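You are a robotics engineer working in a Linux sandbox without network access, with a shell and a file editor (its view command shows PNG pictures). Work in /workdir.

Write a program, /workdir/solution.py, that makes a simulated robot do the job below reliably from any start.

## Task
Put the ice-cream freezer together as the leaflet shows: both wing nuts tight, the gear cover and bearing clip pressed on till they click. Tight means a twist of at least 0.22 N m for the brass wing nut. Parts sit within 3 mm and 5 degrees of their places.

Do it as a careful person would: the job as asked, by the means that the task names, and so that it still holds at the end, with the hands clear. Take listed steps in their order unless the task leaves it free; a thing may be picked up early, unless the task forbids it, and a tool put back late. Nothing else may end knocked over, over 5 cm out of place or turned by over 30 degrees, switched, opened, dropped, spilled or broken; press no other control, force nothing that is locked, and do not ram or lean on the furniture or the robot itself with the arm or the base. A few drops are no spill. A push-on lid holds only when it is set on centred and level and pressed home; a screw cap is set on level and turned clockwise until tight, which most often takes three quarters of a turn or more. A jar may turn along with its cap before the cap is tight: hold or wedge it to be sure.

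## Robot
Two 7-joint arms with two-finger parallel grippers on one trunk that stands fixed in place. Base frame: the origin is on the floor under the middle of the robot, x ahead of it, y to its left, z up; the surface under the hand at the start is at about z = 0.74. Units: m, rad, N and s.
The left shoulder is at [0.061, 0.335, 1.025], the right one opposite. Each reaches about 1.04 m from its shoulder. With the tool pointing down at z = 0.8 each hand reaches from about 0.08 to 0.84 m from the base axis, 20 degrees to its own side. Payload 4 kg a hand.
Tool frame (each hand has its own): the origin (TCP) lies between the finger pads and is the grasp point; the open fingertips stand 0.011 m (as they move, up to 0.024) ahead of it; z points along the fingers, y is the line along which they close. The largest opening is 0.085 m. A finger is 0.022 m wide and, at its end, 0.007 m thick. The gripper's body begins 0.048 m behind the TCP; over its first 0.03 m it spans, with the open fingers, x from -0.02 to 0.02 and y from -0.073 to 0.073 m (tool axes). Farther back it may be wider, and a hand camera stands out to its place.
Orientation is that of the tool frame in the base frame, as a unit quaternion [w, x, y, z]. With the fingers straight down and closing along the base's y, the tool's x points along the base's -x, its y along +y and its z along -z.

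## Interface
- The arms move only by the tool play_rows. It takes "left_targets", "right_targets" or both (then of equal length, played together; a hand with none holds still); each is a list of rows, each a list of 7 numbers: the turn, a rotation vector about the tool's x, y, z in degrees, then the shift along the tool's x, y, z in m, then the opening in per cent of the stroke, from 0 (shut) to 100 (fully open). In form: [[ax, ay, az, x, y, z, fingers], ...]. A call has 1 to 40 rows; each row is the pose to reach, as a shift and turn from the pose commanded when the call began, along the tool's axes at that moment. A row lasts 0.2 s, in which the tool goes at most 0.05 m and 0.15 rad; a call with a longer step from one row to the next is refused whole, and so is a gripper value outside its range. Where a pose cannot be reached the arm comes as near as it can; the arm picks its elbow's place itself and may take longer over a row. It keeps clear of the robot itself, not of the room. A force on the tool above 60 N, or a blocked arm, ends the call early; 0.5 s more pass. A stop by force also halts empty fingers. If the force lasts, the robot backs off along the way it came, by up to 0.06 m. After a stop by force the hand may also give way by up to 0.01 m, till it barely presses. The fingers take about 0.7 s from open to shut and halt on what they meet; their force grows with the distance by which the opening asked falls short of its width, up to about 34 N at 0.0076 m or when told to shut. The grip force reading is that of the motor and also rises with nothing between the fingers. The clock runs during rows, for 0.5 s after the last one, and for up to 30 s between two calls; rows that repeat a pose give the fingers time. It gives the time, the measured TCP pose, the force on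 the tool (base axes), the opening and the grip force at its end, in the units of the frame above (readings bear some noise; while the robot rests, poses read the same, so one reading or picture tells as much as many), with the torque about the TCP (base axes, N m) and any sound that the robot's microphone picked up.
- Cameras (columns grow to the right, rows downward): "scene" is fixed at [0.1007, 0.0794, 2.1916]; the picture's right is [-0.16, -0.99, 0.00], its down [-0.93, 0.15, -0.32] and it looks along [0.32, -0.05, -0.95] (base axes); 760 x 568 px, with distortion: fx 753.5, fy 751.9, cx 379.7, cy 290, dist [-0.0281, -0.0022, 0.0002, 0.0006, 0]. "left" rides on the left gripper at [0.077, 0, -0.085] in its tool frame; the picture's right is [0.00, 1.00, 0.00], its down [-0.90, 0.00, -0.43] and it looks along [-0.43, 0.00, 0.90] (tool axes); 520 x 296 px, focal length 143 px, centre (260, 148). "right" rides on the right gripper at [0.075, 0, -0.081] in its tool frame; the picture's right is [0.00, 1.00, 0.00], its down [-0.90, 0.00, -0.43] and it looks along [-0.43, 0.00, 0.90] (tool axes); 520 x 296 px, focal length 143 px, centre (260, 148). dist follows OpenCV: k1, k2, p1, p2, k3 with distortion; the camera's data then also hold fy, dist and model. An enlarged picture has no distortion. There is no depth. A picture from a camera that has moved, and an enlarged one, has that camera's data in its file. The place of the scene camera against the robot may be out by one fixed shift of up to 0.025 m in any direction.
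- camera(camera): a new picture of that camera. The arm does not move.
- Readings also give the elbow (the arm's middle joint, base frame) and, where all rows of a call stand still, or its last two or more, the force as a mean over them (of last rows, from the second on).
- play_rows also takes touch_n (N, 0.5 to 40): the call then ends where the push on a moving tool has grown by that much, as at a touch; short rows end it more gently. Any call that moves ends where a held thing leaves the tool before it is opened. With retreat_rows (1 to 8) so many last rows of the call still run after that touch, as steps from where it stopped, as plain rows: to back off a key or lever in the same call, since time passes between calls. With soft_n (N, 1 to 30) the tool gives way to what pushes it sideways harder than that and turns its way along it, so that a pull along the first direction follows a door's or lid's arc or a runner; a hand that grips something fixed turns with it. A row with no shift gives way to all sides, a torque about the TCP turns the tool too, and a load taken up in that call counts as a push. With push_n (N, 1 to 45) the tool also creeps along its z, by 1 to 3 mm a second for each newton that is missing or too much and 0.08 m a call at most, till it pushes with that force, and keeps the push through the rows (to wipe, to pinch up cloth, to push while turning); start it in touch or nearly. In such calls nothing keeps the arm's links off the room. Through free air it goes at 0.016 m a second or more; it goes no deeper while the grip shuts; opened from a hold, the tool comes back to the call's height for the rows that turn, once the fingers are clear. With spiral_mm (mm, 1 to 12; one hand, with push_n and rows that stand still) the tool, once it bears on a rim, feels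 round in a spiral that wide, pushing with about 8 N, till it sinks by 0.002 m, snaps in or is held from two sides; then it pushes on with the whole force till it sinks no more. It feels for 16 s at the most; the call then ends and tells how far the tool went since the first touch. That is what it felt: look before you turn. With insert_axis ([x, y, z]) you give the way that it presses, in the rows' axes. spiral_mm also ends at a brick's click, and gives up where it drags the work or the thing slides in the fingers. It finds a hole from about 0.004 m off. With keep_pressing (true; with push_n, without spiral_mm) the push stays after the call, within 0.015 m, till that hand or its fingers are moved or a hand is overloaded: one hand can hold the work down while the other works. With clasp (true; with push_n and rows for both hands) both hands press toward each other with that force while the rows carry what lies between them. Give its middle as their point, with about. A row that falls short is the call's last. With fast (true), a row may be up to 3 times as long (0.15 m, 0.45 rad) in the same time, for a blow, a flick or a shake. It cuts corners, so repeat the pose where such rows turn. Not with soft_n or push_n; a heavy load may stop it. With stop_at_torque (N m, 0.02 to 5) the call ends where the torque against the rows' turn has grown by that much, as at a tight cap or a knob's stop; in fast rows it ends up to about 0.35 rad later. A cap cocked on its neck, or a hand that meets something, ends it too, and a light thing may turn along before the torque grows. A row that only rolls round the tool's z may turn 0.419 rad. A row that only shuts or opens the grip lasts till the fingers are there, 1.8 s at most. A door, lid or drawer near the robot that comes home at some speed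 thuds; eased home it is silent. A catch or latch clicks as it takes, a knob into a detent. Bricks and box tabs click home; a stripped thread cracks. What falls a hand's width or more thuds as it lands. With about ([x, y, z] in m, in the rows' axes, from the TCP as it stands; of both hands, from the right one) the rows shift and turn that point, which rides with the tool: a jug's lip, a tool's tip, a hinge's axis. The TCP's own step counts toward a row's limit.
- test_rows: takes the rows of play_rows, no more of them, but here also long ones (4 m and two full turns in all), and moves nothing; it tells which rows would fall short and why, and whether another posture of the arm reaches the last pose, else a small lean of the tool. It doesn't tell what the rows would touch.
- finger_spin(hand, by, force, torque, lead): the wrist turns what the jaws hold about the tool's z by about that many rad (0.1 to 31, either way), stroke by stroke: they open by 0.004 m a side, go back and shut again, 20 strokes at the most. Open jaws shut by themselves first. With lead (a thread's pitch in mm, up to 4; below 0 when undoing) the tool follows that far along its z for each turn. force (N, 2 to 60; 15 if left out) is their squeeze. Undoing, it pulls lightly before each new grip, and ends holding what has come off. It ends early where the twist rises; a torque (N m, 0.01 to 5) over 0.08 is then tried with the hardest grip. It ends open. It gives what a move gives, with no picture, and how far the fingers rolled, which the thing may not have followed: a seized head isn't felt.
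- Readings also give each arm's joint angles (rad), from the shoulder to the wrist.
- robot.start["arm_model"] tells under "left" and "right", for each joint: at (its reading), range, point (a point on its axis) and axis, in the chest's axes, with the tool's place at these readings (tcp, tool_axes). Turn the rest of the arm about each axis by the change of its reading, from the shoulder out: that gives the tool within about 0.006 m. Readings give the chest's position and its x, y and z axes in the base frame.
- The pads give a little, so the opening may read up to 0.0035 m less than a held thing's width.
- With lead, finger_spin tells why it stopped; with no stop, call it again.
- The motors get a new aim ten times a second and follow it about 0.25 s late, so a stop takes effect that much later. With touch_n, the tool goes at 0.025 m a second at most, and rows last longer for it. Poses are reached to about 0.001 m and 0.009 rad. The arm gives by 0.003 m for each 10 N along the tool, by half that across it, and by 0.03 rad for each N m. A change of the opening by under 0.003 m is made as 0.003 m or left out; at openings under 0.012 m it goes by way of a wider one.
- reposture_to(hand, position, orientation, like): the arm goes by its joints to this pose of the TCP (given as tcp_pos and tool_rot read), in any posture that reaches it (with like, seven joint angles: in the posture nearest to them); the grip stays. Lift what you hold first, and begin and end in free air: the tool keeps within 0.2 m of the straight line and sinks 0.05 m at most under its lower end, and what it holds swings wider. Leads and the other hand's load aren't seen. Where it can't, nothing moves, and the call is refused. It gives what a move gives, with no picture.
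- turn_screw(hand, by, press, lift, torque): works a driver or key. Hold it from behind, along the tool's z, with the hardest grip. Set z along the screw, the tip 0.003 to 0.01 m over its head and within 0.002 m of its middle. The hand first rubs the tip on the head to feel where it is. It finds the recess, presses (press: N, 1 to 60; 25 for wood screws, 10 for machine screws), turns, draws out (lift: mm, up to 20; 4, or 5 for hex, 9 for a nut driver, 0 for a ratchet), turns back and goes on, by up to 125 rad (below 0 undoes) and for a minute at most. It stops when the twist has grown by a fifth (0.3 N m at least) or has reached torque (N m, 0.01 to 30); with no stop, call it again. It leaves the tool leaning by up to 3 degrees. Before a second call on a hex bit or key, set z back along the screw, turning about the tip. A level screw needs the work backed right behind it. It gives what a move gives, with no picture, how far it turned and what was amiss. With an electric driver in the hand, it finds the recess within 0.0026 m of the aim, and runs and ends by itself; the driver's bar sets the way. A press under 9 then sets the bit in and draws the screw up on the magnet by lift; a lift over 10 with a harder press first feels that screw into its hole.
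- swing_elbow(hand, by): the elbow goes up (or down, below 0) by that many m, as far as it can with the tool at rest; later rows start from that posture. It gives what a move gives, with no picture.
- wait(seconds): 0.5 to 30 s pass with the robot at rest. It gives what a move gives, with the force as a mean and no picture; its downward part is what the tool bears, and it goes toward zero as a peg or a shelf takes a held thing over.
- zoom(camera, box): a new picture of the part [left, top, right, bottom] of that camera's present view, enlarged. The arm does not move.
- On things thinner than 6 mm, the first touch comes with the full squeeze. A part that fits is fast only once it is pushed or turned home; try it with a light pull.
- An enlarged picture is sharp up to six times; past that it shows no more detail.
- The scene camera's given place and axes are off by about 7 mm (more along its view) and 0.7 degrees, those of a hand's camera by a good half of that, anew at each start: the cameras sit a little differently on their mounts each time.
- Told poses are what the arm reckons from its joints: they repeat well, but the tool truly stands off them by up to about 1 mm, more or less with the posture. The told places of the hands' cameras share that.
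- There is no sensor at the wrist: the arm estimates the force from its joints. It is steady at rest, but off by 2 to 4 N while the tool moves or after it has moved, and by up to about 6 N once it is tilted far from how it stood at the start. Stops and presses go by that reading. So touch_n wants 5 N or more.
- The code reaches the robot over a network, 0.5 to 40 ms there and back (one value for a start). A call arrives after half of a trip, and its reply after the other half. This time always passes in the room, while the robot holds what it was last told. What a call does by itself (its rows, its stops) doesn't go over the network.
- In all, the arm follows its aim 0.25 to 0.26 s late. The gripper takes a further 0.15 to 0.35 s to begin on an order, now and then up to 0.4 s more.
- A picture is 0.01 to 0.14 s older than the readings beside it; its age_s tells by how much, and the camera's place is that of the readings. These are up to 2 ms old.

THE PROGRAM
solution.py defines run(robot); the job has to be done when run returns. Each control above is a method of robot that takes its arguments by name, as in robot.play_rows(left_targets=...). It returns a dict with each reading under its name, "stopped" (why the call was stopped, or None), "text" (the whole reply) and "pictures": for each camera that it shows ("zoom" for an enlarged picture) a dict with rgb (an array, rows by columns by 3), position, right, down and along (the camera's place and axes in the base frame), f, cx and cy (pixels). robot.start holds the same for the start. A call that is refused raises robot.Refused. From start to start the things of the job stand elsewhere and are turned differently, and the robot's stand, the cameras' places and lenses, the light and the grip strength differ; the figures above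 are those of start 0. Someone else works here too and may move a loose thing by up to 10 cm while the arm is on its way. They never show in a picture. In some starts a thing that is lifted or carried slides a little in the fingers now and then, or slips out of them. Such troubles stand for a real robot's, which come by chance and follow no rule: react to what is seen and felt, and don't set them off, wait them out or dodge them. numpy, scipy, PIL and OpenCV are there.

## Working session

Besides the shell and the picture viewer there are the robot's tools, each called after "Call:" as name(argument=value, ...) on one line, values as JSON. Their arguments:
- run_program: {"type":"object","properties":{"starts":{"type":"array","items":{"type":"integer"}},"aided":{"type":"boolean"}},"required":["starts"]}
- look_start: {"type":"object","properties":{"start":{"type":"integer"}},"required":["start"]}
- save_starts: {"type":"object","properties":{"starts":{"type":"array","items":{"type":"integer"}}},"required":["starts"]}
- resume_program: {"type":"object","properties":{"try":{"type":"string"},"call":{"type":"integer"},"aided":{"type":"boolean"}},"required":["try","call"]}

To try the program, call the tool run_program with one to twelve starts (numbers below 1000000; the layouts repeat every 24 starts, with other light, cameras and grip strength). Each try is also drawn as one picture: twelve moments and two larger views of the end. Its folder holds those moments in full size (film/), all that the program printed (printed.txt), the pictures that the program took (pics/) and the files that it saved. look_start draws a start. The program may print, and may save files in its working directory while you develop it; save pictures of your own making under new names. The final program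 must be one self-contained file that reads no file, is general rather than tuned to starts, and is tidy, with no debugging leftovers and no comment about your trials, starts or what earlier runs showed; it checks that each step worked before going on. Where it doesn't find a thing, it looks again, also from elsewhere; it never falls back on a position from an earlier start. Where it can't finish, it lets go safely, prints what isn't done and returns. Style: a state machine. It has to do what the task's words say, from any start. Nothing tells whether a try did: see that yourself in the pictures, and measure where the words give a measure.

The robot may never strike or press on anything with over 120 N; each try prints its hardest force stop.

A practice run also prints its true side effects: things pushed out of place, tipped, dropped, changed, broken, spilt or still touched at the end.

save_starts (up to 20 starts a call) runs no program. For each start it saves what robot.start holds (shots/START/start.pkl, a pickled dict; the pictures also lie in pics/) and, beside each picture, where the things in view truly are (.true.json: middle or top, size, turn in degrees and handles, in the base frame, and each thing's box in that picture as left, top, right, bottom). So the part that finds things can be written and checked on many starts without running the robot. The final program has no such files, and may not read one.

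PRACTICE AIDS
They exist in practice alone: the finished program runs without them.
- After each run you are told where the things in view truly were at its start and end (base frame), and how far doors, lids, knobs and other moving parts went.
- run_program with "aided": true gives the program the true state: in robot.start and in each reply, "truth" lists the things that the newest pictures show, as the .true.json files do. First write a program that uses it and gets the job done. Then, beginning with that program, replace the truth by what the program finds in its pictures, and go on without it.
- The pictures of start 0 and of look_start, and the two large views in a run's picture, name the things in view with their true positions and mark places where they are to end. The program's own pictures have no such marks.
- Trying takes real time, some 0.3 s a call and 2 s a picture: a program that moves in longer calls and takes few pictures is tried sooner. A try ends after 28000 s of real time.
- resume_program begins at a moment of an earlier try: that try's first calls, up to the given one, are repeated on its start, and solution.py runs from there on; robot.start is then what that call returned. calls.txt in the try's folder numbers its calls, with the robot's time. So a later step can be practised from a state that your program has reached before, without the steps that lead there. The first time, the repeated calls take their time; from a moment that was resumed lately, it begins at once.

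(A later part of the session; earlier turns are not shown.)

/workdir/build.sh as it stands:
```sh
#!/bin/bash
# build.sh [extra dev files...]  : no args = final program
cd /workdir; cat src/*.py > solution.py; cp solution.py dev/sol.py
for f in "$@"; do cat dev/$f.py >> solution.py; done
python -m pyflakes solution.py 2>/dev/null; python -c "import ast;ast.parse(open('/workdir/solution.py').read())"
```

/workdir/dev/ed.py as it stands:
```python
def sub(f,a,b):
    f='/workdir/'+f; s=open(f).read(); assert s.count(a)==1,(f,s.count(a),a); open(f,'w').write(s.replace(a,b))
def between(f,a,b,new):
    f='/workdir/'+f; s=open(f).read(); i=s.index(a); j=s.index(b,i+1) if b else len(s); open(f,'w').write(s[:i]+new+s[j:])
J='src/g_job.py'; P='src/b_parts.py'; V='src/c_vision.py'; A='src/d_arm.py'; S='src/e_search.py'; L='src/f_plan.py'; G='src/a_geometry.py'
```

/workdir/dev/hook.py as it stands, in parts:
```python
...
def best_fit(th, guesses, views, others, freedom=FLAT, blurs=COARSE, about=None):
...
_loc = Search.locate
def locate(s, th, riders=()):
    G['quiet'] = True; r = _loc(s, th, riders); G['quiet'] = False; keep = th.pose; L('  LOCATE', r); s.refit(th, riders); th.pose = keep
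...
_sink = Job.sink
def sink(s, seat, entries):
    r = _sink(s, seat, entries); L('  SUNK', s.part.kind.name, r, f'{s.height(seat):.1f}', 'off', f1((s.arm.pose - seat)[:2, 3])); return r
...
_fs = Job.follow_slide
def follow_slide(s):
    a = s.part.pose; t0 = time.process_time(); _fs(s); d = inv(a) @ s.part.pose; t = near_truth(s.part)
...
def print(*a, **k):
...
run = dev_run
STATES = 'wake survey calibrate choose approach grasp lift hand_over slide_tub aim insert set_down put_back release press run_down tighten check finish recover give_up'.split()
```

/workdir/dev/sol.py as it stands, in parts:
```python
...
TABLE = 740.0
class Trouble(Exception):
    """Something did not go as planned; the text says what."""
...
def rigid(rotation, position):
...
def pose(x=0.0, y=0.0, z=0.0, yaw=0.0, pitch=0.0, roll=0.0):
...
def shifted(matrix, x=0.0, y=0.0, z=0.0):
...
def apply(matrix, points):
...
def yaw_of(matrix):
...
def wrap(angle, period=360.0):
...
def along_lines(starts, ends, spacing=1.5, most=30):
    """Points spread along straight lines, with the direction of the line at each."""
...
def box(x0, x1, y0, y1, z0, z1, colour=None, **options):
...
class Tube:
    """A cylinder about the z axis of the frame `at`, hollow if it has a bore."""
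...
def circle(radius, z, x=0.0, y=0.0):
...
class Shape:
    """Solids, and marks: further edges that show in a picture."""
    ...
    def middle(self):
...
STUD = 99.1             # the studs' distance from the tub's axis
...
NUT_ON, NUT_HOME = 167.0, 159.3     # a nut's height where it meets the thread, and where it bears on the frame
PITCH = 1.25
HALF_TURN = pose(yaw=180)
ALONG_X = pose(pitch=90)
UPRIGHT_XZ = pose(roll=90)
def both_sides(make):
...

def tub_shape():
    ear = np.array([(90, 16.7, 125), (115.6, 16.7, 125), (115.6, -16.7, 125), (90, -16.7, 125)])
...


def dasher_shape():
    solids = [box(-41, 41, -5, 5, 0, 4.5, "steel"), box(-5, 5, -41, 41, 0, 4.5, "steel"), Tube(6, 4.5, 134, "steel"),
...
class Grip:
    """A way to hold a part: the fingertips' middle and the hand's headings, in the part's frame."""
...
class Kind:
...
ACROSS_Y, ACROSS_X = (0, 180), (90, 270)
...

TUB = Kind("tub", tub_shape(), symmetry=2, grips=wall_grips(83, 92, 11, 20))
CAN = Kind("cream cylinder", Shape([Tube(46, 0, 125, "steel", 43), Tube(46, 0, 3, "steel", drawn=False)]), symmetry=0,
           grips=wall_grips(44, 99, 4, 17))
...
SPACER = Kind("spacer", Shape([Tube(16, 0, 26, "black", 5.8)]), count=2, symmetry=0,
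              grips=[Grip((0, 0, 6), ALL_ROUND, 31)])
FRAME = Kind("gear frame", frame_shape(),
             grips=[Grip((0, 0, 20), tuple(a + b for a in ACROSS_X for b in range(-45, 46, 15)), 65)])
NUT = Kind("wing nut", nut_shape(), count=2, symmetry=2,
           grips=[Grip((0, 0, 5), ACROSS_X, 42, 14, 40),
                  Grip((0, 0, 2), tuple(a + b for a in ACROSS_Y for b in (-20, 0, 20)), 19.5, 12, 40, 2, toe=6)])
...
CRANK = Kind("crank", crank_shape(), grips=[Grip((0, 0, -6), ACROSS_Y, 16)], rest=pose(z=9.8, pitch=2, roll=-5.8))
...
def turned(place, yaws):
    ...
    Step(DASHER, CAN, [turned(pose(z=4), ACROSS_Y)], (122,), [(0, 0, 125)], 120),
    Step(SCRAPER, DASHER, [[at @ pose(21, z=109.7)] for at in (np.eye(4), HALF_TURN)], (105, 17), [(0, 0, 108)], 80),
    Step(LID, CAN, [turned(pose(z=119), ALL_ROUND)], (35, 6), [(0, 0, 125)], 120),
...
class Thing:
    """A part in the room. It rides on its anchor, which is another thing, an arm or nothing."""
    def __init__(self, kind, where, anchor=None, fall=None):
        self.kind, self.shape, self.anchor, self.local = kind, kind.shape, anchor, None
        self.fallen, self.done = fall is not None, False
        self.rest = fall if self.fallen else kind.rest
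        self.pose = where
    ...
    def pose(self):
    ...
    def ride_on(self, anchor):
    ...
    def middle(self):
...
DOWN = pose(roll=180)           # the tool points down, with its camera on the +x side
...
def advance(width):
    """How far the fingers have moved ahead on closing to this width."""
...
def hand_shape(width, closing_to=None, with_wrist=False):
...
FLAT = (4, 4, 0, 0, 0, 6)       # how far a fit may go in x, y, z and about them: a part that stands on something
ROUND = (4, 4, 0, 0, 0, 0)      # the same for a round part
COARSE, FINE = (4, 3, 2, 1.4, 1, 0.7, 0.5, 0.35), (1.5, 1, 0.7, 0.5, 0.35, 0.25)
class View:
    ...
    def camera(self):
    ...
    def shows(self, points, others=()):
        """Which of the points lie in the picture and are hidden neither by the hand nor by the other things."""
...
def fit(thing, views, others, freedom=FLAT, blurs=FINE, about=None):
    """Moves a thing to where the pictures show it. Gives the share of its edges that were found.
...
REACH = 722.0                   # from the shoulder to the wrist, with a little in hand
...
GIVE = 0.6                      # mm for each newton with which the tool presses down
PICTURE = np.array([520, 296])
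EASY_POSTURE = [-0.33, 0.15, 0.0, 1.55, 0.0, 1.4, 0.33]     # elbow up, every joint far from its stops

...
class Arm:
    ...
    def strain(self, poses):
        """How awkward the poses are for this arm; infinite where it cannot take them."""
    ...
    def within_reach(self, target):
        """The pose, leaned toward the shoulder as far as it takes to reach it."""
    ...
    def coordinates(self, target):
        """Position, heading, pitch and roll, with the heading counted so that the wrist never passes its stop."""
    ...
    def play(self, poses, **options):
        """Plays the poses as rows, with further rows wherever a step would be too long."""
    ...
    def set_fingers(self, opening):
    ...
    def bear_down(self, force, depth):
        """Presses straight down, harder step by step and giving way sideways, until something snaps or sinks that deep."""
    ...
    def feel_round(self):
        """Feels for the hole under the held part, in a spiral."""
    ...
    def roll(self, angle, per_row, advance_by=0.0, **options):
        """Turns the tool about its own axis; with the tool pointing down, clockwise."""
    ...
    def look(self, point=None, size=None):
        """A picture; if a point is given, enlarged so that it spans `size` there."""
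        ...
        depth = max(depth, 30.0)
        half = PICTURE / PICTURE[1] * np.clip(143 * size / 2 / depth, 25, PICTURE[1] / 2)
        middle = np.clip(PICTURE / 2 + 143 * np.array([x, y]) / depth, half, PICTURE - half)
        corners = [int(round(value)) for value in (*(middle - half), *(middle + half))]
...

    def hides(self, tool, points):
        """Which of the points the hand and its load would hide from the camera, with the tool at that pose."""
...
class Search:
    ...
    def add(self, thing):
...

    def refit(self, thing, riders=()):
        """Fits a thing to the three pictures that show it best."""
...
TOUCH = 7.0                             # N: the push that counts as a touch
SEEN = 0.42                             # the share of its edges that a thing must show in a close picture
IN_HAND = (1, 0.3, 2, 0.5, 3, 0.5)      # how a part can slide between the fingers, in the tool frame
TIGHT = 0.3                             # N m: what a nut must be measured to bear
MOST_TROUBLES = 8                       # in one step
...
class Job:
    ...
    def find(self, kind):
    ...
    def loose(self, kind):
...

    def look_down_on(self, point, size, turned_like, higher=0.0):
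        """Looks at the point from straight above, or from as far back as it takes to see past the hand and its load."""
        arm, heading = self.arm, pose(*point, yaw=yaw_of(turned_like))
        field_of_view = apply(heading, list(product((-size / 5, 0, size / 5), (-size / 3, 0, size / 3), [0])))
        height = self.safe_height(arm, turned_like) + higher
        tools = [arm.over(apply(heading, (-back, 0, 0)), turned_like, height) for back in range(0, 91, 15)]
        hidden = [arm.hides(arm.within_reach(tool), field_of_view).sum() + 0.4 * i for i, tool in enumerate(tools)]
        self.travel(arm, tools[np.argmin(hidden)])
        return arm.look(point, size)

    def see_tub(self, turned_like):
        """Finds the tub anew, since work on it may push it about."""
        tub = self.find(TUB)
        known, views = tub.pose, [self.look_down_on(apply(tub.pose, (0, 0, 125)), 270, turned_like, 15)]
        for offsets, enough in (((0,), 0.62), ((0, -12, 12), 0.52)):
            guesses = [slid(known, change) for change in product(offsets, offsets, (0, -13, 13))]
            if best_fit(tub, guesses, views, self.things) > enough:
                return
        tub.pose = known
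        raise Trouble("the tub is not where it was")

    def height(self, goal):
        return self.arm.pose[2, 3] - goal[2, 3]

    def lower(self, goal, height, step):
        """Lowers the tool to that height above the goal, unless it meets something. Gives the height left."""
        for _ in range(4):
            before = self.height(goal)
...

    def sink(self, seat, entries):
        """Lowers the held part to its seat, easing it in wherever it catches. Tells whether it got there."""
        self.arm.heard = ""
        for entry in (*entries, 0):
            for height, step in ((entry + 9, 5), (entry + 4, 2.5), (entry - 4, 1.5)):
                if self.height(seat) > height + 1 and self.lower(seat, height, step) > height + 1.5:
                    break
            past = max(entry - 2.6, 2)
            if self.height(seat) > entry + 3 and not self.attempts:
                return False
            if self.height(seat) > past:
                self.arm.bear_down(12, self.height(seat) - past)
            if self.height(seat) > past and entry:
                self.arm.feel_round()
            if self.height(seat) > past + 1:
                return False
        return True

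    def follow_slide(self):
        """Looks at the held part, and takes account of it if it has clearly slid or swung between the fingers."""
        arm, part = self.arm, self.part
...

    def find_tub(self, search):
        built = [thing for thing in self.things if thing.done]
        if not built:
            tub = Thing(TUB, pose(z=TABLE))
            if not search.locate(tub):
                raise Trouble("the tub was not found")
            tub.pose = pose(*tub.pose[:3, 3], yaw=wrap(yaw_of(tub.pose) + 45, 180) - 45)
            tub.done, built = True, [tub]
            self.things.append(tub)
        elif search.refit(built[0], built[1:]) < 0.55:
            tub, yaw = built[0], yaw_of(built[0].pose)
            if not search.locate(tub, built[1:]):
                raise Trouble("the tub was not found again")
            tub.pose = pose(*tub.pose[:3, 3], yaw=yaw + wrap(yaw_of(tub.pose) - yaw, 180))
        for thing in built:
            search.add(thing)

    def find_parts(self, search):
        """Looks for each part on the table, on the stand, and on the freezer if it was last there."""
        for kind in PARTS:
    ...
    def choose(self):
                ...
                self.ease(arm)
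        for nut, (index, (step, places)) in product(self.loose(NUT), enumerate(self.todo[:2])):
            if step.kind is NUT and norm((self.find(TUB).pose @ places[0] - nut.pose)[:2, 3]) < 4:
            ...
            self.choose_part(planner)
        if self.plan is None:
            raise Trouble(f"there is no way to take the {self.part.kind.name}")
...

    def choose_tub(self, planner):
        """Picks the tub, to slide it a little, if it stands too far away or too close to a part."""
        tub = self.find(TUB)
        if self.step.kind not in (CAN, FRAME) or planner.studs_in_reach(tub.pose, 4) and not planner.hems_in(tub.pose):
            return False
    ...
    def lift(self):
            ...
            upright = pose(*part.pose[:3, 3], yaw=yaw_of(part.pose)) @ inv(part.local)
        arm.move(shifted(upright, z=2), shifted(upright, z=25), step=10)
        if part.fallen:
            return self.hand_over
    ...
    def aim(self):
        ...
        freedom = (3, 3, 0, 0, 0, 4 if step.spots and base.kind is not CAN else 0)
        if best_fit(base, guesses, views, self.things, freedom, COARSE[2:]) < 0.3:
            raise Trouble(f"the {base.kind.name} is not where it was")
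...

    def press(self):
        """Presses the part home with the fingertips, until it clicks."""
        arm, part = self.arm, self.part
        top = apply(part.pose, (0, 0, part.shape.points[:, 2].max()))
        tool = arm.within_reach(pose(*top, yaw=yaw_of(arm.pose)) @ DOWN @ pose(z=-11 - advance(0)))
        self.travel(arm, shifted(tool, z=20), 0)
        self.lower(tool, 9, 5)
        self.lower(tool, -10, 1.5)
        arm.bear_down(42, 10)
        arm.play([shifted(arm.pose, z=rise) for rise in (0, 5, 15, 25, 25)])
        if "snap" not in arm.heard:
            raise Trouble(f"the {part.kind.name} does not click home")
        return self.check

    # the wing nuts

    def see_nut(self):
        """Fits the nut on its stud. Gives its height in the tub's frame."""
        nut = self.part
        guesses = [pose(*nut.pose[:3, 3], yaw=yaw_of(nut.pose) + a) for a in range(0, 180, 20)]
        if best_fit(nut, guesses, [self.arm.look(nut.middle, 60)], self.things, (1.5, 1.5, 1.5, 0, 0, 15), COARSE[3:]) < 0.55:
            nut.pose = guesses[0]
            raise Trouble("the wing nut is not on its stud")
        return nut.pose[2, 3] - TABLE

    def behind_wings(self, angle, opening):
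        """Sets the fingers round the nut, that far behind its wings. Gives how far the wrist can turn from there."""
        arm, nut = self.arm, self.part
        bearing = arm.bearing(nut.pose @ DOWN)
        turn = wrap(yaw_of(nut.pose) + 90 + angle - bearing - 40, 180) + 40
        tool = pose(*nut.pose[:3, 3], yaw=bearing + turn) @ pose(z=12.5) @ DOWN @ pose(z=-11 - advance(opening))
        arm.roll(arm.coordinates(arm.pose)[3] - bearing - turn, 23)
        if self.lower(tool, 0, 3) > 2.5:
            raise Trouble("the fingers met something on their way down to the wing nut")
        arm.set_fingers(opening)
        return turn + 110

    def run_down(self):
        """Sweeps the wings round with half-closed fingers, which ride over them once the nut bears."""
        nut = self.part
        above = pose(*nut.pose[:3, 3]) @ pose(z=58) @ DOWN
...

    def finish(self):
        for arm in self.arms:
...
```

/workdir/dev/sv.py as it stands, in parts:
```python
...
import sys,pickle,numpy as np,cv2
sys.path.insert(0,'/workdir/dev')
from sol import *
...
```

```bash
cd /workdir; f() { python3 dev/lg.py $1 $2 $3 '^[lr] |SUNK|SLIDE|held|!!|FIT.*clip' 150 | sed 's/ J[-0-9,]*//; s/Tz[-0-9.]* //'; echo; }; f 017_start89 394 400; f 017_start89 418 424;  f 017_start89 436 446; f 017_start85 845 870
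```

```text
394 r 1r t (634.8 70.2 945.9 32.7 -9.9 -0.1) e(0.1 -0.1 -0.6) F(-0 -0 -3) w63.5  
395 r 2r t (634.8 70.0 942.3 32.7 -9.9 -0.1) e(0.1 -0.3 0.8) F(-0 -0 -3) w63.5  
396 r 6r t (634.5 70.4 937.3 32.5 -10.2 0.4) e(-0.2 0.1 3.8) F(0 0 -0) w63.5 TOUCH
397 r 3r t (635.0 70.4 937.3 32.6 -10.0 0.6) e(0.3 0.1 3.8) F(-2 -2 4) w63.5  
398 r 2r  (634.6 69.8 935.4 32.5 -10.1 0.5) e(-0.1 -0.3 1.1) F(-2 -4 6) w63.5  
399 r 2r  (634.5 69.5 934.6 32.4 -10.2 0.6) e(0.2 0.4 2.2) F(-1 -3 8) w63.5  
400 r 2r t (634.6 69.5 934.5 32.4 -10.1 0.5) e(-0.5 -1.1 0.9) F(-3 -6 10) w63.5  
400 SUNK gear frame False 4.0 off (-0.1 -0.8)

418 r 2r  (635.4 70.8 936.7 32.3 -8.5 -0.2) e(0.4 0.3 2.8) F(-3 -3 6) w63.5  
419 r 2r  (635.1 70.4 936.0 32.2 -8.9 0.1) e(0.3 0.1 2.3) F(-2 -3 7) w63.5  
420 r 2r  (634.8 70.1 935.0 32.2 -9.1 0.2) e(0.1 0.2 2.0) F(-3 -4 9) w63.8  
421 r 2r  (634.7 69.9 934.4 32.1 -9.2 0.1) e(0.5 0.6 2.4) F(-2 -3 11) w63.8  
422 r 4r t (635.0 69.9 934.4 32.1 -8.8 0.3) e(-1.6 -2.2 -5.1) F(-4 -5 6) w63.8  
423 r 2r  (634.9 69.9 934.4 32.1 -9.0 0.2) e(0.6 1.0 3.0) F(-3 -4 10) w63.8  
424 r 2r  (634.9 69.9 934.3 32.0 -9.1 0.1) e(0.7 0.6 2.9) F(-4 -4 12) w63.8  
424 SUNK gear frame False 4.0 off (0 -1.0)

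436 r 3r t (634.6 70.8 957.8 32.2 -8.0 -1.1) e(-0.2 -0.3 -0.5) F(0 0 -2) w63.8  
437 r 5r t (634.8 71.4 950.6 32.2 -8.0 -1.1) e(0 0.3 0.3) F(1 -0 -3) w63.8  
438 r 1r t (634.6 71.1 946.3 32.2 -8.4 -0.6) e(-0.2 0 0) F(1 -1 -3) w63.8  
439 r 2r t (635.2 71.3 941.5 32.2 -7.7 -1.0) e(0.4 0.2 0.2) F(2 0 -2) w63.8  
440 r 6r t (635.0 71.7 935.6 32.6 -8.1 -1.3) e(0.2 0.6 2.3) F(1 2 2) w63.5  
441 r 2r t (635.4 71.8 934.1 32.5 -8.3 -1.4) e(0.6 0.7 0.8) F(3 3 3) w63.5  
442 r 6r t (635.6 71.4 934.1 32.3 -8.3 -0.6) e(0.8 0.3 7.8) F(4 1 -1) w63.5 TOUCH
443 r 2r  (635.5 71.4 934.1 32.3 -8.4 -0.8) e(-1.0 -0.2 3.0) F(4 1 2) w63.5  
444 r 2r  (635.7 71.4 934.1 32.2 -8.4 -0.7) e(-0.5 -0.2 3.0) F(2 -0 6) w63.5  
445 r 2r  (635.8 71.5 934.1 32.2 -8.2 -0.6) e(-0.2 0.2 3.0) F(1 -0 10) w63.5  
446 r 2r  (635.8 71.5 934.0 32.2 -8.3 -0.5) e(-0.2 0 2.9) F(-1 -1 13) w63.5  
446 SUNK gear frame False 3.7 off (1.0 0.4)
446 !! Trouble: the gear frame does not go in

845 l 2r  (735.1 76.5 947.9 -2.4 -30.3 -0.2) e(0 -0.1 -3.6) F(1 1 2) w46.0  
846 l 4r  (735.1 76.2 978.6 -2.4 -30.3 -0.2) e(0 -0.3 0.7) F(1 0 -2) w46.0  
847 l 3r  (735.0 76.2 999.7 -2.4 -30.3 -0.2) e(-0.1 0 -0.5) F(2 -0 2) w60.1  
849 l 2r  (719.7 77.8 1010.3 -2.4 -30.4 -0.2) e(0.2 0.3 0.1) F(1 2 0) w60.1  
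851 l 7r  (577.9 83.4 1016.0 -2.4 -30.4 -0.2) e(-0.1 0 0.8) F(0 2 -0) w60.1  
852 FIT#235 bearing clip [213, 214] share 0.66 d(-0.6 -0.2 0 0 0 -0.4) (743.8 75.1 926.3 87.3) TRUE (744 76 916) yaw 87 tilt 0
852 FIT#236 bearing clip [213, 214] share 0.79 d(0.1 -0.2 0 0 0 0.1) (743.8 75.8 920.8 87.7) TRUE (744 76 916) yaw 87 tilt 0
852 FIT#237 bearing clip [213, 214] share 0.86 d(0.1 -0.1 0 0) (743.7 75.8 916.3 87.7) TRUE (744 76 916) yaw 87 tilt 0
853 l 8r  (743.6 76.3 978.3 -2.3 -9.9 -3.5) e(-0.1 0.5 -1.3) F(-0 0 -0) w0  
854 l 2r t (744.1 75.3 968.9 -2.0 -8.4 -2.8) e(0.4 -0.5 0.3) F(1 1 1) w0  
855 l 13r t (743.7 75.5 961.2 -2.0 -8.5 -3.0) e(0 -0.3 11.6) F(-1 0 3) w0 TOUCH
857 l 2r  (743.5 75.5 961.1 -2.5 -8.7 -3.0) e(-0.1 -0.1 2.9) F(-0 1 7) w0  
858 l 2r  (743.2 75.6 960.9 -2.5 -8.9 -3.1) e(-0.3 -0.1 2.8) F(1 1 9) w0  
859 l 2r  (743.3 75.6 960.8 -2.5 -9.0 -3.0) e(-0.1 -0.1 2.9) F(-1 2 12) w0  
860 l 2r  (742.9 75.7 959.8 -2.5 -9.1 -3.1) e(-0.3 -0.2 2.0) F(-0 1 14) w0  
861 l 2r  (742.9 75.7 959.7 -2.5 -9.3 -3.2) e(0 -0.3 2.9) F(-1 1 17) w0  
862 l 2r  (742.9 75.7 959.7 -2.5 -9.3 -3.2) e(0.2 -0.2 3.0) F(-2 1 21) w0  
863 l 2r  (742.9 75.8 959.7 -2.5 -9.5 -3.4) e(0.4 -0.2 3.0) F(-2 1 24) w0  
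864 l 2r  (742.8 75.8 959.7 -2.5 -9.7 -3.4) e(0.3 -0.1 3.0) F(-1 1 26) w0  
865 l 2r  (742.8 75.9 959.6 -2.5 -9.8 -3.5) e(0.2 -0.2 2.9) F(-2 2 29) w0  
866 l 2r  (742.7 75.9 959.6 -2.6 -10.0 -3.6) e(0.3 -0.3 3.0) F(-2 1 32) w0  
867 l 2r  (742.7 75.9 959.6 -2.6 -10.1 -3.6) e(0.3 -0.2 3.0) F(-3 2 35) w0  
868 l 2r  (742.6 76.0 959.6 -2.5 -10.3 -3.8) e(0.4 -0.2 3.0) F(-2 1 38) w0  
869 l 2r  (743.0 76.6 961.3 -2.5 -10.6 -3.8) e(0.8 0.5 4.7) F(-1 1 6) w0 the arm was blocked
870 l 5r  (743.1 76.4 983.7 -2.4 -10.5 -3.8) e(0.1 -0.2 -2.6) F(0 2 -0) w0  
870 !! Trouble: the bearing clip does not click home
```

```bash
cd /workdir; cat > dev/presses.py <<'E'
import sys,re,glob
for r in sys.argv[1:]:
  for d in sorted(glob.glob(f'/workdir/runs/{r}_start*')):
    st='';row=[];fit=''
    for l in open(d+'/log.txt'):
        m=re.match(r'\[\s*(\d+)\s+([\d.]+)\]\s*(.*)',l)
        if not m: continue
        t=m[3]
        if t.startswith('=='):
            if row and 'clip' in step: print(d.split('/')[-1][4:],st,' '.join(row))
            st=t.split()[1]; step=t; row=[]
            if st=='press': row=[m[1],fit]
        elif t.startswith('FIT') and 'TRUE' in t: fit=t[t.index('TRUE')+5:].replace('yaw ','').replace('tilt ','')
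        elif st=='press':
            p=re.match(r'[lr] (\d+)r.*?\((\S+) (\S+) (\S+) (\S+) (\S+) ([^ )]+).*? F\(\S+ \S+ (\S+)\)',t)
            if p and float(p[8])>5 or 'snap' in t:
                if len(row)==2: row.append(f'({p[2]} {p[3]} {p[5]} {p[6]})')
                row.append(f"{float(p[4])-900:.1f}:{p[8]}"+('SNAP' if 'snap' in t else '')+('B' if 'blocked' in t else ''))
        elif 'snap' in t and 'clip' in step: row.append('SNAP')
E
python3 dev/presses.py 016 017 | cut -c1-260
```

```text
start5 press 744 (696 81 946) 90 0 (694.9 80.9 0.9 -1.0) 59.8:8 59.7:11 59.6:15 59.4:18 58.6:22SNAP
start51 press 943 (710 104 946) 94 0 (707.9 104.2 3.4 -1.7) 43.3:6 43.2:10 43.2:13 34.5:7
start57 press 800 (724 -79 946) 83 0 (724.0 -79.8 -6.5 -5.3) 61.0:6 60.2:9 60.1:11 59.9:14 59.8:19 59.2:21SNAP
start74 press 1049 (583 162 916) -117 0 (582.3 162.7 -31.0 -1.7) 59.7:7 59.2:10 59.1:14 58.9:17 58.8:19 58.2:22SNAP
start76 press 884 (691 58 916) -92 0 (691.8 57.7 -1.5 -1.4) 60.4:6 60.3:9 60.0:13 59.9:16 59.8:20 59.3:22SNAP
start78 press 801 (721 77 916) -87 0 (722.1 76.2 2.0 -15.5) 62.5:8 62.4:10 62.3:13 61.5:17 61.0:21SNAP
start79 press 804 (572 147 916) -120 0 (572.7 146.9 -30.6 -0.4) 60.0:8 59.8:13 59.7:16 58.8:20SNAP
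start80 press 924 (697 -70 916) -90 0 (696.4 -69.0 -0.8 -1.4) 59.9:7 59.7:10 59.6:14 59.2:16 58.6:20SNAP
start85 press 852 (744 76 916) 87 0 (743.5 75.5 -2.5 -8.7) 61.1:7 60.9:9 60.8:12 59.8:14 59.7:17 59.7:21 59.7:24 59.7:26 59.6:29 59.6:32 59.6:35 59.6:38 61.3:6B
start85 press 932 (744 76 916) 87 0 (744.0 75.6 -3.2 -8.6) 61.0:6 60.9:9 59.7:12 59.6:15 59.6:18 59.5:21 59.5:24 59.5:26 59.5:29 59.4:32 59.4:35 59.4:38
start85 press 1012 (744 77 916) 87 0 (743.0 76.5 -5.4 -16.9) 61.5:6 61.4:9 61.1:11 61.0:13 60.3:16 60.2:18 59.7:21SNAP
start86 press 805 (729 -26 916) 101 0 (727.9 -25.3 9.6 -9.8) 61.2:8 60.7:11 60.0:14 60.0:16 60.0:20 60.0:20 59.9:25 59.9:30 59.9:31 59.9:36 60.1:35
start86 press 884 (729 -25 916) 101 0 (727.9 -25.9 10.4 -9.9) 61.5:8 61.2:11 60.4:13 60.3:16 60.3:18 60.2:22 60.2:24 60.2:28 60.2:32 60.1:34 60.1:37
start86 press 965 (729 -26 916) 101 0 (728.5 -25.4 11.1 -11.2) 61.5:6 61.3:10 60.7:12 60.3:14 60.2:19 60.2:20 60.2:23 60.1:30 60.0:28 60.0:32 59.9:35 59.2:37SNAP
start87 press 812 (570 80 916) -104 0 (569.6 81.1 -14.0 -0.2) 59.8:8 59.8:10 59.7:13 59.6:17 58.6:20SNAP
start89 press 1033 (734 75 916) -87 0 (732.8 73.1 2.9 -7.0) 60.6:7 60.4:10 59.5:12 59.4:16 59.3:19 59.3:21 59.3:24 59.3:27 59.2:30 59.2:33 59.2:36 59.2:39
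start89 press 1114 (734 75 916) -90 0 (732.8 73.3 0.3 -7.3) 60.8:8 60.7:10 59.5:13 59.5:15 59.4:19 59.4:21 59.3:24 59.3:28 59.3:31 59.3:34 59.2:36 59.2:40
start89 press 1195 (734 75 916) -89 0 (732.6 73.6 0.6 -7.2) 60.7:8 60.5:11 59.5:14 59.4:16 59.3:20 59.3:23 59.3:25 59.2:28 59.2:32 59.2:34 59.2:37 59.2:40
start89 press 1275 (734 74 916) -88 0 (734.1 73.3 0.1 -16.4) 62.3:6 62.1:9 62.0:12 61.8:15 61.2:17 60.8:19SNAP
```

```bash
cd /workdir
cd dev; cat > /tmp/e1.py <<'E'
import sys; sys.path.insert(0,'/workdir/dev')
from ed import *
between(P,'def tub_shape():','def dasher_shape','''def ends_shape(half_width, x0, x1, z):
    """The studs, and the outline of something flat about each of them."""
    corners = np.array([(x0, half_width, z), (x1, half_width, z), (x1, -half_width, z), (x0, -half_width, z)])
    return Shape(both_sides(lambda at: [Tube(3.9, 125, 175, "steel", at=at @ pose(STUD))]),
                 both_sides(lambda at: [along_lines(apply(at, corners[:3]), apply(at, corners[1:]))]))


def tub_shape():
    solids = [Tube(87.8, 0, 125, "wood", 78.1, drawn=False), Tube(80, 0, 12, "wood", drawn=False)]
    solids += both_sides(lambda at: [box(87, 115.6, -16.7, 16.7, 100, 125, "steel", at=at, drawn=False)])
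    return Shape(solids + EARS.shape.solids, [circle(87.8, 125), circle(78.1, 125), circle(53, 22)] + EARS.shape.marks)


''')
sub(P,'''TUB = Kind("tub", tub_shape(),''','''# What shows how the tub is turned: at first, with the spacers on, and with the frame on.
EARS = Kind("ears", ends_shape(16.7, 90, 115.6, 125))
POSTS = Kind("posts", Shape(EARS.shape.solids, [circle(16, 151, STUD), circle(16, 151, -STUD)]))
BRIDGE = Kind("bridge", ends_shape(14.8, 50, 114, 159.3))

TUB = Kind("tub", tub_shape(),''')
E
python3 /tmp/e1.py; cd ..; ./build.sh hook; cat > dev/yawtest.py <<'E'
import sys,glob,re
from sv import *
for r in sys.argv[1:]:
  for d in sorted(glob.glob(f'/workdir/runs/{r}')):
    D=load(d.split('/')[-1]); out={}
    for i,F in enumerate(D['fits']):
        if F['kind']!='tub' or F['state'] not in('aim','check','slide_tub','survey') or F['state']!='survey' and (len(F['views'])!=1 or tuple(F['freedom'])!=FLAT): continue
        if i%2 and F['state']!='survey': continue
        tr=[t for t in D['views'][F['views'][0]]['truth'] if 'tub' in t['name']]
        if not tr or tr[0]['tilt']>3 or F['share']<0.5: continue
        views=[mkview(D['views'][k],F['mounts']) for k in F['views']]; others=[mkthing(*o) for o in F['others']]
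        done=[o.kind for o in others if o.done]
        kind=BRIDGE if FRAME in done else POSTS if done.count(SPACER)==2 else EARS
        A=F['after']; yaw=yaw_of(A)+wrap(tr[0]['yaw']-yaw_of(A),180); T=pose(*A[:3,3],yaw=yaw); res=[]
        for o in others:
            if o.done: o.pose=T@inv(A)@o.pose
        for a in (0,-7,7,-14,14,-21,21):
            R=T@pose(yaw=a); m=Thing(kind,R); oo=[mkthing(o.kind.name,R@inv(T)@o.pose if o.done else o.pose,o.rest,o.done) for o in others]+[Thing(TUB,R)]
            s=fit(m,views,oo,(1,1,0,0,0,4),COARSE[1:]); res.append((s,wrap(yaw_of(m.pose)-yaw)))
        good=max([s for s,e in res if abs(e)<2],default=0); bad=max([s for s,e in res if abs(e)>=2],default=0)
        out.setdefault(kind.name,[]).append((good,bad,i,res[0][1],F['state'][0]))
    print(d.split('/')[-1],end=' ')
    for k,v in out.items():
        w=min(v,key=lambda x:x[0]-x[1]); print(f"| {k} n{len(v)} good {min(x[0] for x in v):.2f}/{np.median([x[0] for x in v]):.2f} bad {max(x[1] for x in v):.2f} worst #{w[2]}{w[4]} {w[0]:.2f} {w[1]:.2f} err {max(abs(x[3]) for x in v):.1f}",end=' ')
    print()
E
cd dev; time python3 yawtest.py '017_start7[249]' '017_start8[3459]'
```

```text
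017_start72 | ears n7 good 0.64/0.65 bad 0.46 worst #58a 0.68 0.46 err 0.4 | posts n2 good 0.75/0.75 bad 0.40 worst #102a 0.75 0.40 err 0.2 | bridge n17 good 0.59/0.64 bad 0.55 worst #195s 0.62 0.55 err 0.6 
017_start74 | ears n7 good 0.63/0.65 bad 0.36 worst #66c 0.63 0.36 err 1.2 | posts n11 good 0.51/0.61 bad 0.36 worst #172c 0.55 0.36 err 0.8 | bridge n6 good 0.68/0.75 bad 0.48 worst #202c 0.68 0.48 err 0.5 
017_start79 | ears n7 good 0.55/0.63 bad 0.42 worst #84c 0.55 0.35 err 0.3 | posts n2 good 0.00/0.37 bad 0.34 worst #102a 0.00 0.23 err 0.2 | bridge n8 good 0.66/0.69 bad 0.55 worst #136c 0.76 0.55 err 0.8 
017_start83 | ears n7 good 0.59/0.65 bad 0.42 worst #48c 0.59 0.42 err 0.4 | posts n2 good 0.70/0.72 bad 0.35 worst #118a 0.70 0.35 err 0.7 | bridge n4 good 0.58/0.67 bad 0.37 worst #156s 0.58 0.37 err 0.6 
017_start84 | ears n7 good 0.65/0.75 bad 0.52 worst #84c 0.65 0.52 err 1.0 | posts n5 good 0.59/0.71 bad 0.45 worst #134c 0.59 0.45 err 0.7 | bridge n15 good 0.38/0.43 bad 0.62 worst #264s 0.38 0.61 err 0.5 
017_start85 | ears n10 good 0.64/0.73 bad 0.40 worst #48c 0.65 0.37 err 0.7 | posts n4 good 0.66/0.68 bad 0.54 worst #124c 0.70 0.54 err 0.9 | bridge n13 good 0.59/0.73 bad 0.51 worst #208c 0.70 0.51 err 0.6 
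017_start89 | ears n11 good 0.59/0.62 bad 0.44 worst #92c 0.59 0.44 err 0.5 | posts n7 good 0.54/0.73 bad 0.37 worst #144s 0.54 0.26 err 0.6 | bridge n9 good 0.59/0.66 bad 0.56 worst #301s 0.60 0.43 err 0.7 
real	1m4.479s
user	1m3.622s
sys	0m0.822s
```

```bash
cd /workdir/dev; cat > /tmp/e2.py <<'E'
import sys; sys.path.insert(0,'/workdir/dev')
from ed import *
# parts
sub(P,'''PITCH = 1.25
''','''PITCH = 1.25
FREE_TURN = 2150.0      # how far a nut runs down its thread before it begins to bear
''')
sub(P,'''grips=[Grip((0, 0, 20), tuple(a + b for a in ACROSS_X for b in range(-45, 46, 15)), 65)])''',
 '''grips=[Grip((0, 0, 20), (a + 90, a - 90), 65, cost=abs(a) / 10) for a in range(-45, 46, 15)])''')
sub(P,'''[[at @ pose(21, z=109.7)] for at in (np.eye(4), HALF_TURN)], (105, 17),''','''[[at @ pose(21.4, z=109.7)] for at in (np.eye(4), HALF_TURN)], (105, 75, 17),''')
sub(P,'''        self.fallen, self.done = fall is not None, False
''','''        self.fallen, self.done, self.screwed = fall is not None, False, 0.0
''')
# arm
between(A,'    def hides(self, tool, points):',None,'''    def viewpoint(self, points, turned_like, z):
        """A pose at height z with a free view of the points: as nearly over the first, and so turned, as can be."""
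        changes = np.array(list(product(range(-120, 121, 15), range(-120, 121, 15), range(-180, 180, 30))))
        tools = np.tile(pose(z=z), (len(changes), 1, 1))
        tools[:, :3, :3] = Rotation.from_rotvec(changes * (0, 0, 1), degrees=True).as_matrix() @ turned_like[:3, :3]
        tools[:, :2, 3] = points[0, :2] + changes[:, :2] - tools[:, :2, :3] @ self.mount[:3, 3]
        costs = norm(changes[:, :2], axis=1) / 40 + np.abs(changes[:, 2]) / 15 + self.strain(tools)
        least, best = np.inf, None
        for index in np.argsort(costs):
            if costs[index] >= least:
                break
            hidden = self.hides(tools[index], points)
            if (cost := costs[index] + 10 * hidden.mean() + 4 * hidden[0]) < least:
                least, best = cost, tools[index]
        if best is None:
            raise Trouble(f"the {self.side} camera cannot get over its work")
        return best

    def hides(self, tool, points):
        """Which of the points the camera would not see, past the hand and its load, with the tool at that pose."""
        points, eye = apply(inv(tool), points), self.mount[:3, 3]
        seen = apply(inv(self.mount), points)
        hidden = (FOCAL * np.abs(seen[:, :2]) > 0.45 * PICTURE * seen[:, 2:]).any(1)
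        hidden |= hand_shape(round(self.width)).hides(points, eye, 2.0)
        if self.load is not None:
            into = inv(self.load.local)
            hidden |= self.load.shape.hides(apply(into, points), apply(into, eye), 3.0)
        return hidden
''')
sub(A,'PICTURE = np.array([520, 296])\n','PICTURE, FOCAL = np.array([520, 296]), 143.0\n')
sub(A,'np.clip(143 * size','np.clip(FOCAL * size'); sub(A,'+ 143 * np.array','+ FOCAL * np.array')
# job
between(J,'    def look_down_on(','    def height(','''    def look_down_on(self, point, size, turned_like, higher=0.0):
        """Looks at the point and its surroundings from above, past the hand and its load."""
        arm = self.arm
        around = [apply(pose(*point, yaw=a), (radius, 0, 0)) for a in range(0, 360, 45) for radius in (size / 3, size / 7)]
        self.travel(arm, arm.viewpoint(np.array([point, *around]), turned_like, self.safe_height(arm, turned_like) + higher))
        return arm.look(point, size)

    def see_tub(self, turned_like):
        """Finds the tub anew, since work on it may push it about."""
        tub = self.find(TUB)
        known, views = tub.pose, [self.look_down_on(apply(tub.pose, (0, 0, 125)), 270, turned_like, 15)]
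        for offsets, enough in (((0,), 0.6), ((0, -12, 12), 0.5)):
            if best_fit(tub, [shifted(known, x, y) for x, y in product(offsets, offsets)], views, self.things, ROUND) > enough:
                return self.see_turn(views, 21)
        tub.pose = known
        raise Trouble("the tub is not where it was")

    def see_turn(self, views, most):
        """Finds how the tub is turned, up to so far from what is known. Leaves it as it is if the studs do not show."""
        tub, built = self.find(TUB), [thing for thing in self.things if thing.done]
        kinds = [thing.kind for thing in built]
        marks = Thing(BRIDGE if FRAME in kinds else POSTS if kinds.count(SPACER) == 2 else EARS, tub.pose)
        screens = [thing for thing in self.things if thing not in built]
        if best_fit(marks, turned(tub.pose, range(-most, most + 1, 7)), views, screens, (1, 1, 0, 0, 0, 4), COARSE[1:]) > 0.52:
            tub.pose = pose(*tub.pose[:3, 3], yaw=yaw_of(marks.pose))

''')
between(J,'    def sink(','    def follow_slide','''    def sink(self, seat, entries):
        """Lowers the held part to its seat, easing it in wherever it catches. Tells whether it got there."""
        arm = self.arm
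        arm.heard, carrying = "", arm.force[2]
        for entry in (*entries, 0):
            for height, step in ((entry + 9, 5), (entry + 4, 2.5), (entry - 4, 1.5)):
                if self.height(seat) > height + 1 and self.lower(seat, height, step) > height + 1.5:
                    break
            past = max(entry - 2.6, 2)
            if self.height(seat) > entry + 3 and not self.attempts:
                return False
            if self.height(seat) > past:
                arm.bear_down(12, self.height(seat) - past)
            if entry and (self.height(seat) > past or self.height(seat) > 3 and arm.force[2] > carrying + 6):
                arm.feel_round()
            if self.height(seat) > past + 1:
                return False
        return True

''')
sub(J,'''        for thing in built:
            search.add(thing)
''','''        for thing in built:
            search.add(thing)
''')
between(J,'    def find_tub(','    def find_parts','''    def find_tub(self, search):
        built = [thing for thing in self.things if thing.done]
        if not built:
            tub = Thing(TUB, pose(z=TABLE))
            if not search.locate(tub):
                raise Trouble("the tub was not found")
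            tub.pose = pose(*tub.pose[:3, 3], yaw=wrap(yaw_of(tub.pose) + 45, 180) - 45)
            tub.done, built = True, [tub]
            self.things.append(tub)
        else:
            tub, yaw = built[0], yaw_of(built[0].pose)
            if search.refit(tub, built[1:]) < 0.55 and not search.locate(tub, built[1:]):
                raise Trouble("the tub was not found again")
            tub.pose = pose(*tub.pose[:3, 3], yaw=yaw + wrap(yaw_of(tub.pose) - yaw, 180))
            self.see_turn(search.best_views(tub), 42)
        for thing in built:
            search.add(thing)

''')
between(S,'    def refit(','    def locate','''    def best_views(self, thing):
        shown = {view: view.shows(thing.points[::20], [other for other in self.known if other is not thing]).mean()
                 for view in self.views}
        seeing = [view for view in self.views if shown[view] > 0.6 * max(shown.values())]
        return sorted(seeing, key=lambda view: norm(view.camera[:2, 3] - thing.middle[:2]))[:3]

    def refit(self, thing, riders=()):
        return best_fit(thing, [thing.pose], self.best_views(thing), [*self.known, *riders], FLAT, COARSE[1:-1])

''')
between(J,'        for nut, (index, (step, places)) in product(self.loose(NUT)','        if self.plan is None:','''        if not self.choose_tub(planner):
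            if self.choose_nut():
                return self.run_down
            if not self.choose_early(planner):
                self.choose_part(planner)
''')
sub(J,'''    def choose_tub(self, planner):''','''    def choose_nut(self):
        """Picks a nut that already sits on a stud but is not yet tight."""
        for nut, (index, (step, places)) in product(self.things, enumerate(self.todo[:2])):
            if nut.kind is step.kind is NUT and norm((self.find(TUB).pose @ places[0] - nut.pose)[:3, 3]) < 14:
                self.part, self.place = nut, places[0]
                self.todo.insert(0, self.todo.pop(index))
                nut.ride_on(self.base)
                nut.local[:2, 3] = self.place[:2, 3]
                return True
        return False

    def choose_tub(self, planner):''')
sub(J,'not in (CAN, FRAME) or','not in (CAN, FRAME, NUT) or')
sub(J,'''        arm.move(shifted(upright, z=2), shifted(upright, z=25), step=10)
''','''        resting = arm.force[2]
        arm.move(shifted(upright, z=2), shifted(upright, z=7), step=10)
        if resting - arm.force[2] > HEAVY:
            arm.move(upright)
            self.let_go(self.origin[1])
            raise Trouble(f"the {part.kind.name} is caught on something")
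        arm.move(shifted(upright, z=25), step=10)
''')
sub(J,'''SEEN = 0.42   ''','''HEAVY = 11.0                            # N: more than any part weighs
SEEN = 0.42   ''')
sub(J,'''TIGHT = 0.3   ''','''SURE = 0.5                              # the same before a part is put on it, and once it is in place
TIGHT = 0.33  ''')
sub(J,'COARSE[2:]) < 0.3:','COARSE[2:]) < SURE:')
between(J,'    def press(','    def finish','''    def press(self):
        """Presses the part home with the lowest spot of the fingertips, until it clicks."""
        arm, part = self.arm, self.part
        top = apply(part.pose, (0, 0, part.shape.points[:, 2].max()))
        tool = arm.within_reach(pose(*top, yaw=yaw_of(self.plan.place @ self.plan.hold)) @ DOWN @ pose(z=-11 - advance(0)))
        lowest = np.clip(-tool[2, :2] / 0.07, -1, 1) * (9.5, 6)
        tool = rigid(tool[:3, :3], top) @ pose(*-lowest, -11 - advance(0))
        self.travel(arm, shifted(tool, z=20), 0)
        self.lower(tool, 9, 5)
        self.lower(tool, -10, 1.5)
        arm.bear_down(42, 10)
        arm.play([shifted(arm.pose, z=rise) for rise in (0, 5, 15, 25, 25)])
        if "snap" not in arm.heard:
            raise Trouble(f"the {part.kind.name} does not click home")
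        return self.tick_off

    # the wing nuts

    def see_nut(self):
        """Fits the nut on its stud. Gives its height in the tub's frame."""
        nut = self.part
        guesses = [pose(*nut.pose[:3, 3], yaw=yaw_of(nut.pose) + a) for a in range(0, 180, 20)]
        if best_fit(nut, guesses, [self.arm.look(nut.middle, 60)], self.things, (1.5, 1.5, 1.5, 0, 0, 15), COARSE[3:]) < 0.62:
            nut.pose = guesses[0]
            raise Trouble("the wing nut is not where its stud was")
        return nut.pose[2, 3] - TABLE

    def behind_wings(self, angle, opening):
        """Sets the fingers round the nut, that far behind its wings. Gives how far the wrist can turn from there."""
        arm, nut = self.arm, self.part
        bearing = arm.bearing(nut.pose @ DOWN)
        turn = wrap(yaw_of(nut.pose) + 90 + angle - bearing - 40, 180) + 40
        tool = pose(*nut.pose[:3, 3], yaw=bearing + turn) @ pose(z=12.5) @ DOWN @ pose(z=-11 - advance(opening))
        arm.roll(arm.coordinates(arm.pose)[3] - bearing - turn, 23)
        if self.lower(tool, 0, 3) > 2.5:
            raise Trouble("the fingers met something on their way down to the wing nut")
        arm.set_fingers(opening)
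        return turn + 110

    def run_down(self):
        """Sweeps the wings round with half-closed fingers, and counts the turn until the nut is about to bear."""
        nut = self.part
        self.arm = min(self.arms, key=lambda arm: max(arm.stretch(over_stud(nut.pose, 0, 60)), REACH + (arm is not self.arm)))
        if self.troubles:
            self.see_tub(pose(yaw=self.arm.bearing(nut.pose @ DOWN)) @ DOWN)
        arm = self.arm
        self.travel(arm, pose(*nut.pose[:3, 3], yaw=arm.bearing(nut.pose @ DOWN)) @ pose(z=58) @ DOWN, 56)
        arm.grip, arm.cramped = NUT.grips[0], True
        self.see_nut()
        while nut.screwed < FREE_TURN - 12:
            turn = min(self.behind_wings(50, 38) - 21, 184, FREE_TURN - nut.screwed)
            nut.done, nut.screwed = True, nut.screwed + turn
            nut.pose = nut.pose @ pose(z=-PITCH * turn / 360, yaw=-turn)
            expected = yaw_of(nut.pose)
            arm.roll(turn + 21, 23, PITCH * turn / 360)
            arm.set_fingers(56)
            self.see_nut()
            lag = wrap(yaw_of(nut.pose) - expected, 180)
            if abs(lag) > 25:           # the fingers have ridden over the wings, so the nut bears already
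                break
            nut.screwed -= lag
        return self.tighten

    def tighten(self):
        """Turns the nut on in small steps, and measures the twist by how it falls when the fingers let go."""
        arm, nut = self.arm, self.part
        for attempt in range(8):
            self.behind_wings(75, 28)
            torques = []
            for step in [10] * 3 + [2] * 30:
                arm.roll(step, step)
                torques.append(arm.torque)
                if arm.torque - np.percentile(torques, 35) > TIGHT + 0.08 + 0.015 * attempt:
                    break
            arm.set_fingers(56)
            borne = torques[-1] - arm.torque
            if self.see_nut() < NUT_HOME + 2 and borne > TIGHT:
                nut.local = pose(*self.place[:2, 3], NUT_HOME, yaw=yaw_of(nut.local))
                self.let_go(self.base)
                return self.tick_off
        raise Trouble("the wing nut does not get tight")

    # checking

    def check(self):
        """Looks whether the part sits in its place, and not higher or aside. One that does not is taken up again."""
        arm, part, step = self.arm, self.part, self.step
        part.pose = self.base.pose @ self.place @ step.rests[0]
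        size = 2.4 * part.shape.size
        self.travel(arm, shifted(arm.pose, z=max(0, self.safe_height(arm, arm.pose) - arm.pose[2, 3])), 60)
        turned_like = arm.pose
        views = [arm.look(part.middle, size), self.look_down_on(part.middle, size, turned_like, 10)]
        self.see_tub(turned_like)
        place, freedom = self.base.pose @ self.place, (2, 2, 0, 25 * (step.kind is CRANK), 0, 4 * bool(step.kind.symmetry))
        shares, aside = [], (0, 0)
        for z in (10, 4.5, 0):
            guesses = [shifted(place @ rest, *xy, z) for rest in step.rests for xy in {(0, 0), aside}]
            shares.append(best_fit(part, guesses, views, self.things, freedom, COARSE[2:], place))
            aside = tuple((part.pose - place)[:2, 3])
        if shares[-1] < max(SURE, max(shares) - 0.05) or norm(aside) > 4.5:
            raise Trouble(f"the {part.kind.name} is not in its place")
        if step.kind is FRAME:
            part.pose = place
        if step.kind is CAN:
            part.pose = pose(*part.pose[:3, 3], yaw=yaw_of(self.base.pose))
        return self.press if step.clicks and "snap" not in arm.heard else self.tick_off

    def tick_off(self):
        self.part.done = True
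        self.todo.pop(0)
        self.troubles, self.tried = 0, []
        return self.choose

''')
sub(J,'over_stud(nut.pose, 0, 60)','above')
sub(J,'''        self.arm = min(self.arms, key=lambda arm: max(arm.stretch(above), REACH + (arm is not self.arm)))
        if self.troubles:
            self.see_tub(pose(yaw=self.arm.bearing(nut.pose @ DOWN)) @ DOWN)
        arm = self.arm
        self.travel(arm, pose(*nut.pose[:3, 3], yaw=arm.bearing(nut.pose @ DOWN)) @ pose(z=58) @ DOWN, 56)
''','''        above = over_stud(self.base.pose, self.place[0, 3])
        arm = self.arm = min(self.arms, key=lambda arm: max(arm.stretch(above), REACH + (arm is not self.arm)))
        if self.troubles:
            self.see_tub(above)
        self.travel(arm, pose(*nut.pose[:3, 3]) @ pose(z=58) @ DOWN, 56)
''')
sub('dev/hook.py',"tighten check finish","tighten check tick_off finish")
E
python3 /tmp/e2.py; cd ..; ./build.sh hook; python3 dev/lg.py 017_start76 284 300 . 150 | head -3; grep -h -A1 "== lift" runs/017_start7[268]/log.txt | grep -o "lift .*\|F([^)]*)" | paste - - | sort | awk '{printf "%s; ", $0}'; grep -n "def over_stud" -A3 src/f_plan.py
```

```text
284 l 16r  (400.8 450.3 1080.6 -0.1 0.3 0.2) e(0.8 0.3 0.6) F(-0 -3 1) Tz0.11 w60.5 J81,24,1442  
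285 r 25r  (804.7 -197.6 801.7 3.7 -14.7 0) e(-0.6 0.3 -0.2) F(-1) Tz0.04 w31.5 J57,-1,1200  
286 FIT#96 bearing clip [85] share 0.86 d(-1.0 0.7 0 0 0 0.2) (810.3 -196.9 740.0 3.7) TRUE (810 -197 740) yaw -177 tilt 0
lift bearing clip	F(0 -1 1); lift bearing clip	F(0 -2 -0); lift crank	F(0 0 -2); lift crank	F(1 -0 -2); lift cream cylinder	F(0 -2 -4); lift cream cylinder	F(1 1 -5); lift cream cylinder	F(3 -1 -4); lift crown gear	F(-1 -0 -2); lift crown gear	F(1 -0 -1); lift crown gear	F(1 -0 -1); lift crown gear	F(1 -0 -1); lift dasher	F(-0 1 -2); lift dasher	F(1 -1 -1); lift dasher	F(1 -2 -2); lift gear cover	F(-0 1 -2); lift gear cover	F(1 1 -1); lift gear frame	F(-0 -1 -2); lift gear frame	F(-1 -0 -2); lift gear frame	F(-1 1 -3); lift gear frame	F(-1 1 1); lift gear frame	F(0 1 -4); lift lid	F(-0 -2 -3); lift lid	F(0 0 -3); lift lid	F(3 -2 -1); lift scraper	F(0 -1 -2); lift scraper	F(0 0 -2); lift scraper	F(1 -1 -1); lift scraper	F(1 0 -2); lift scraper	F(2 -1 -1); lift scraper	F(2 -1 -1); lift spacer	F(-0 -1 -1); lift spacer	F(-1 1 -2); lift spacer	F(1 -2 0); lift spacer	F(1 1 0); lift spacer	F(2 -1 -0); lift spacer	F(2 -2 -1); lift wing nut	F(-0 -0 -1); lift wing nut	F(-1 -0 -0); lift wing nut	F(-1 1 -2); lift wing nut	F(-2 2 -1); lift wing nut	F(0 -1 -1); lift wing nut	F(0 0 -1); 62:def over_stud(tub_pose, x):
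63-    """The upright tool over the nut on the stud at x."""
64-    return pose(*apply(tub_pose, (x, 0, NUT_ON + 60))) @ DOWN
65-
```

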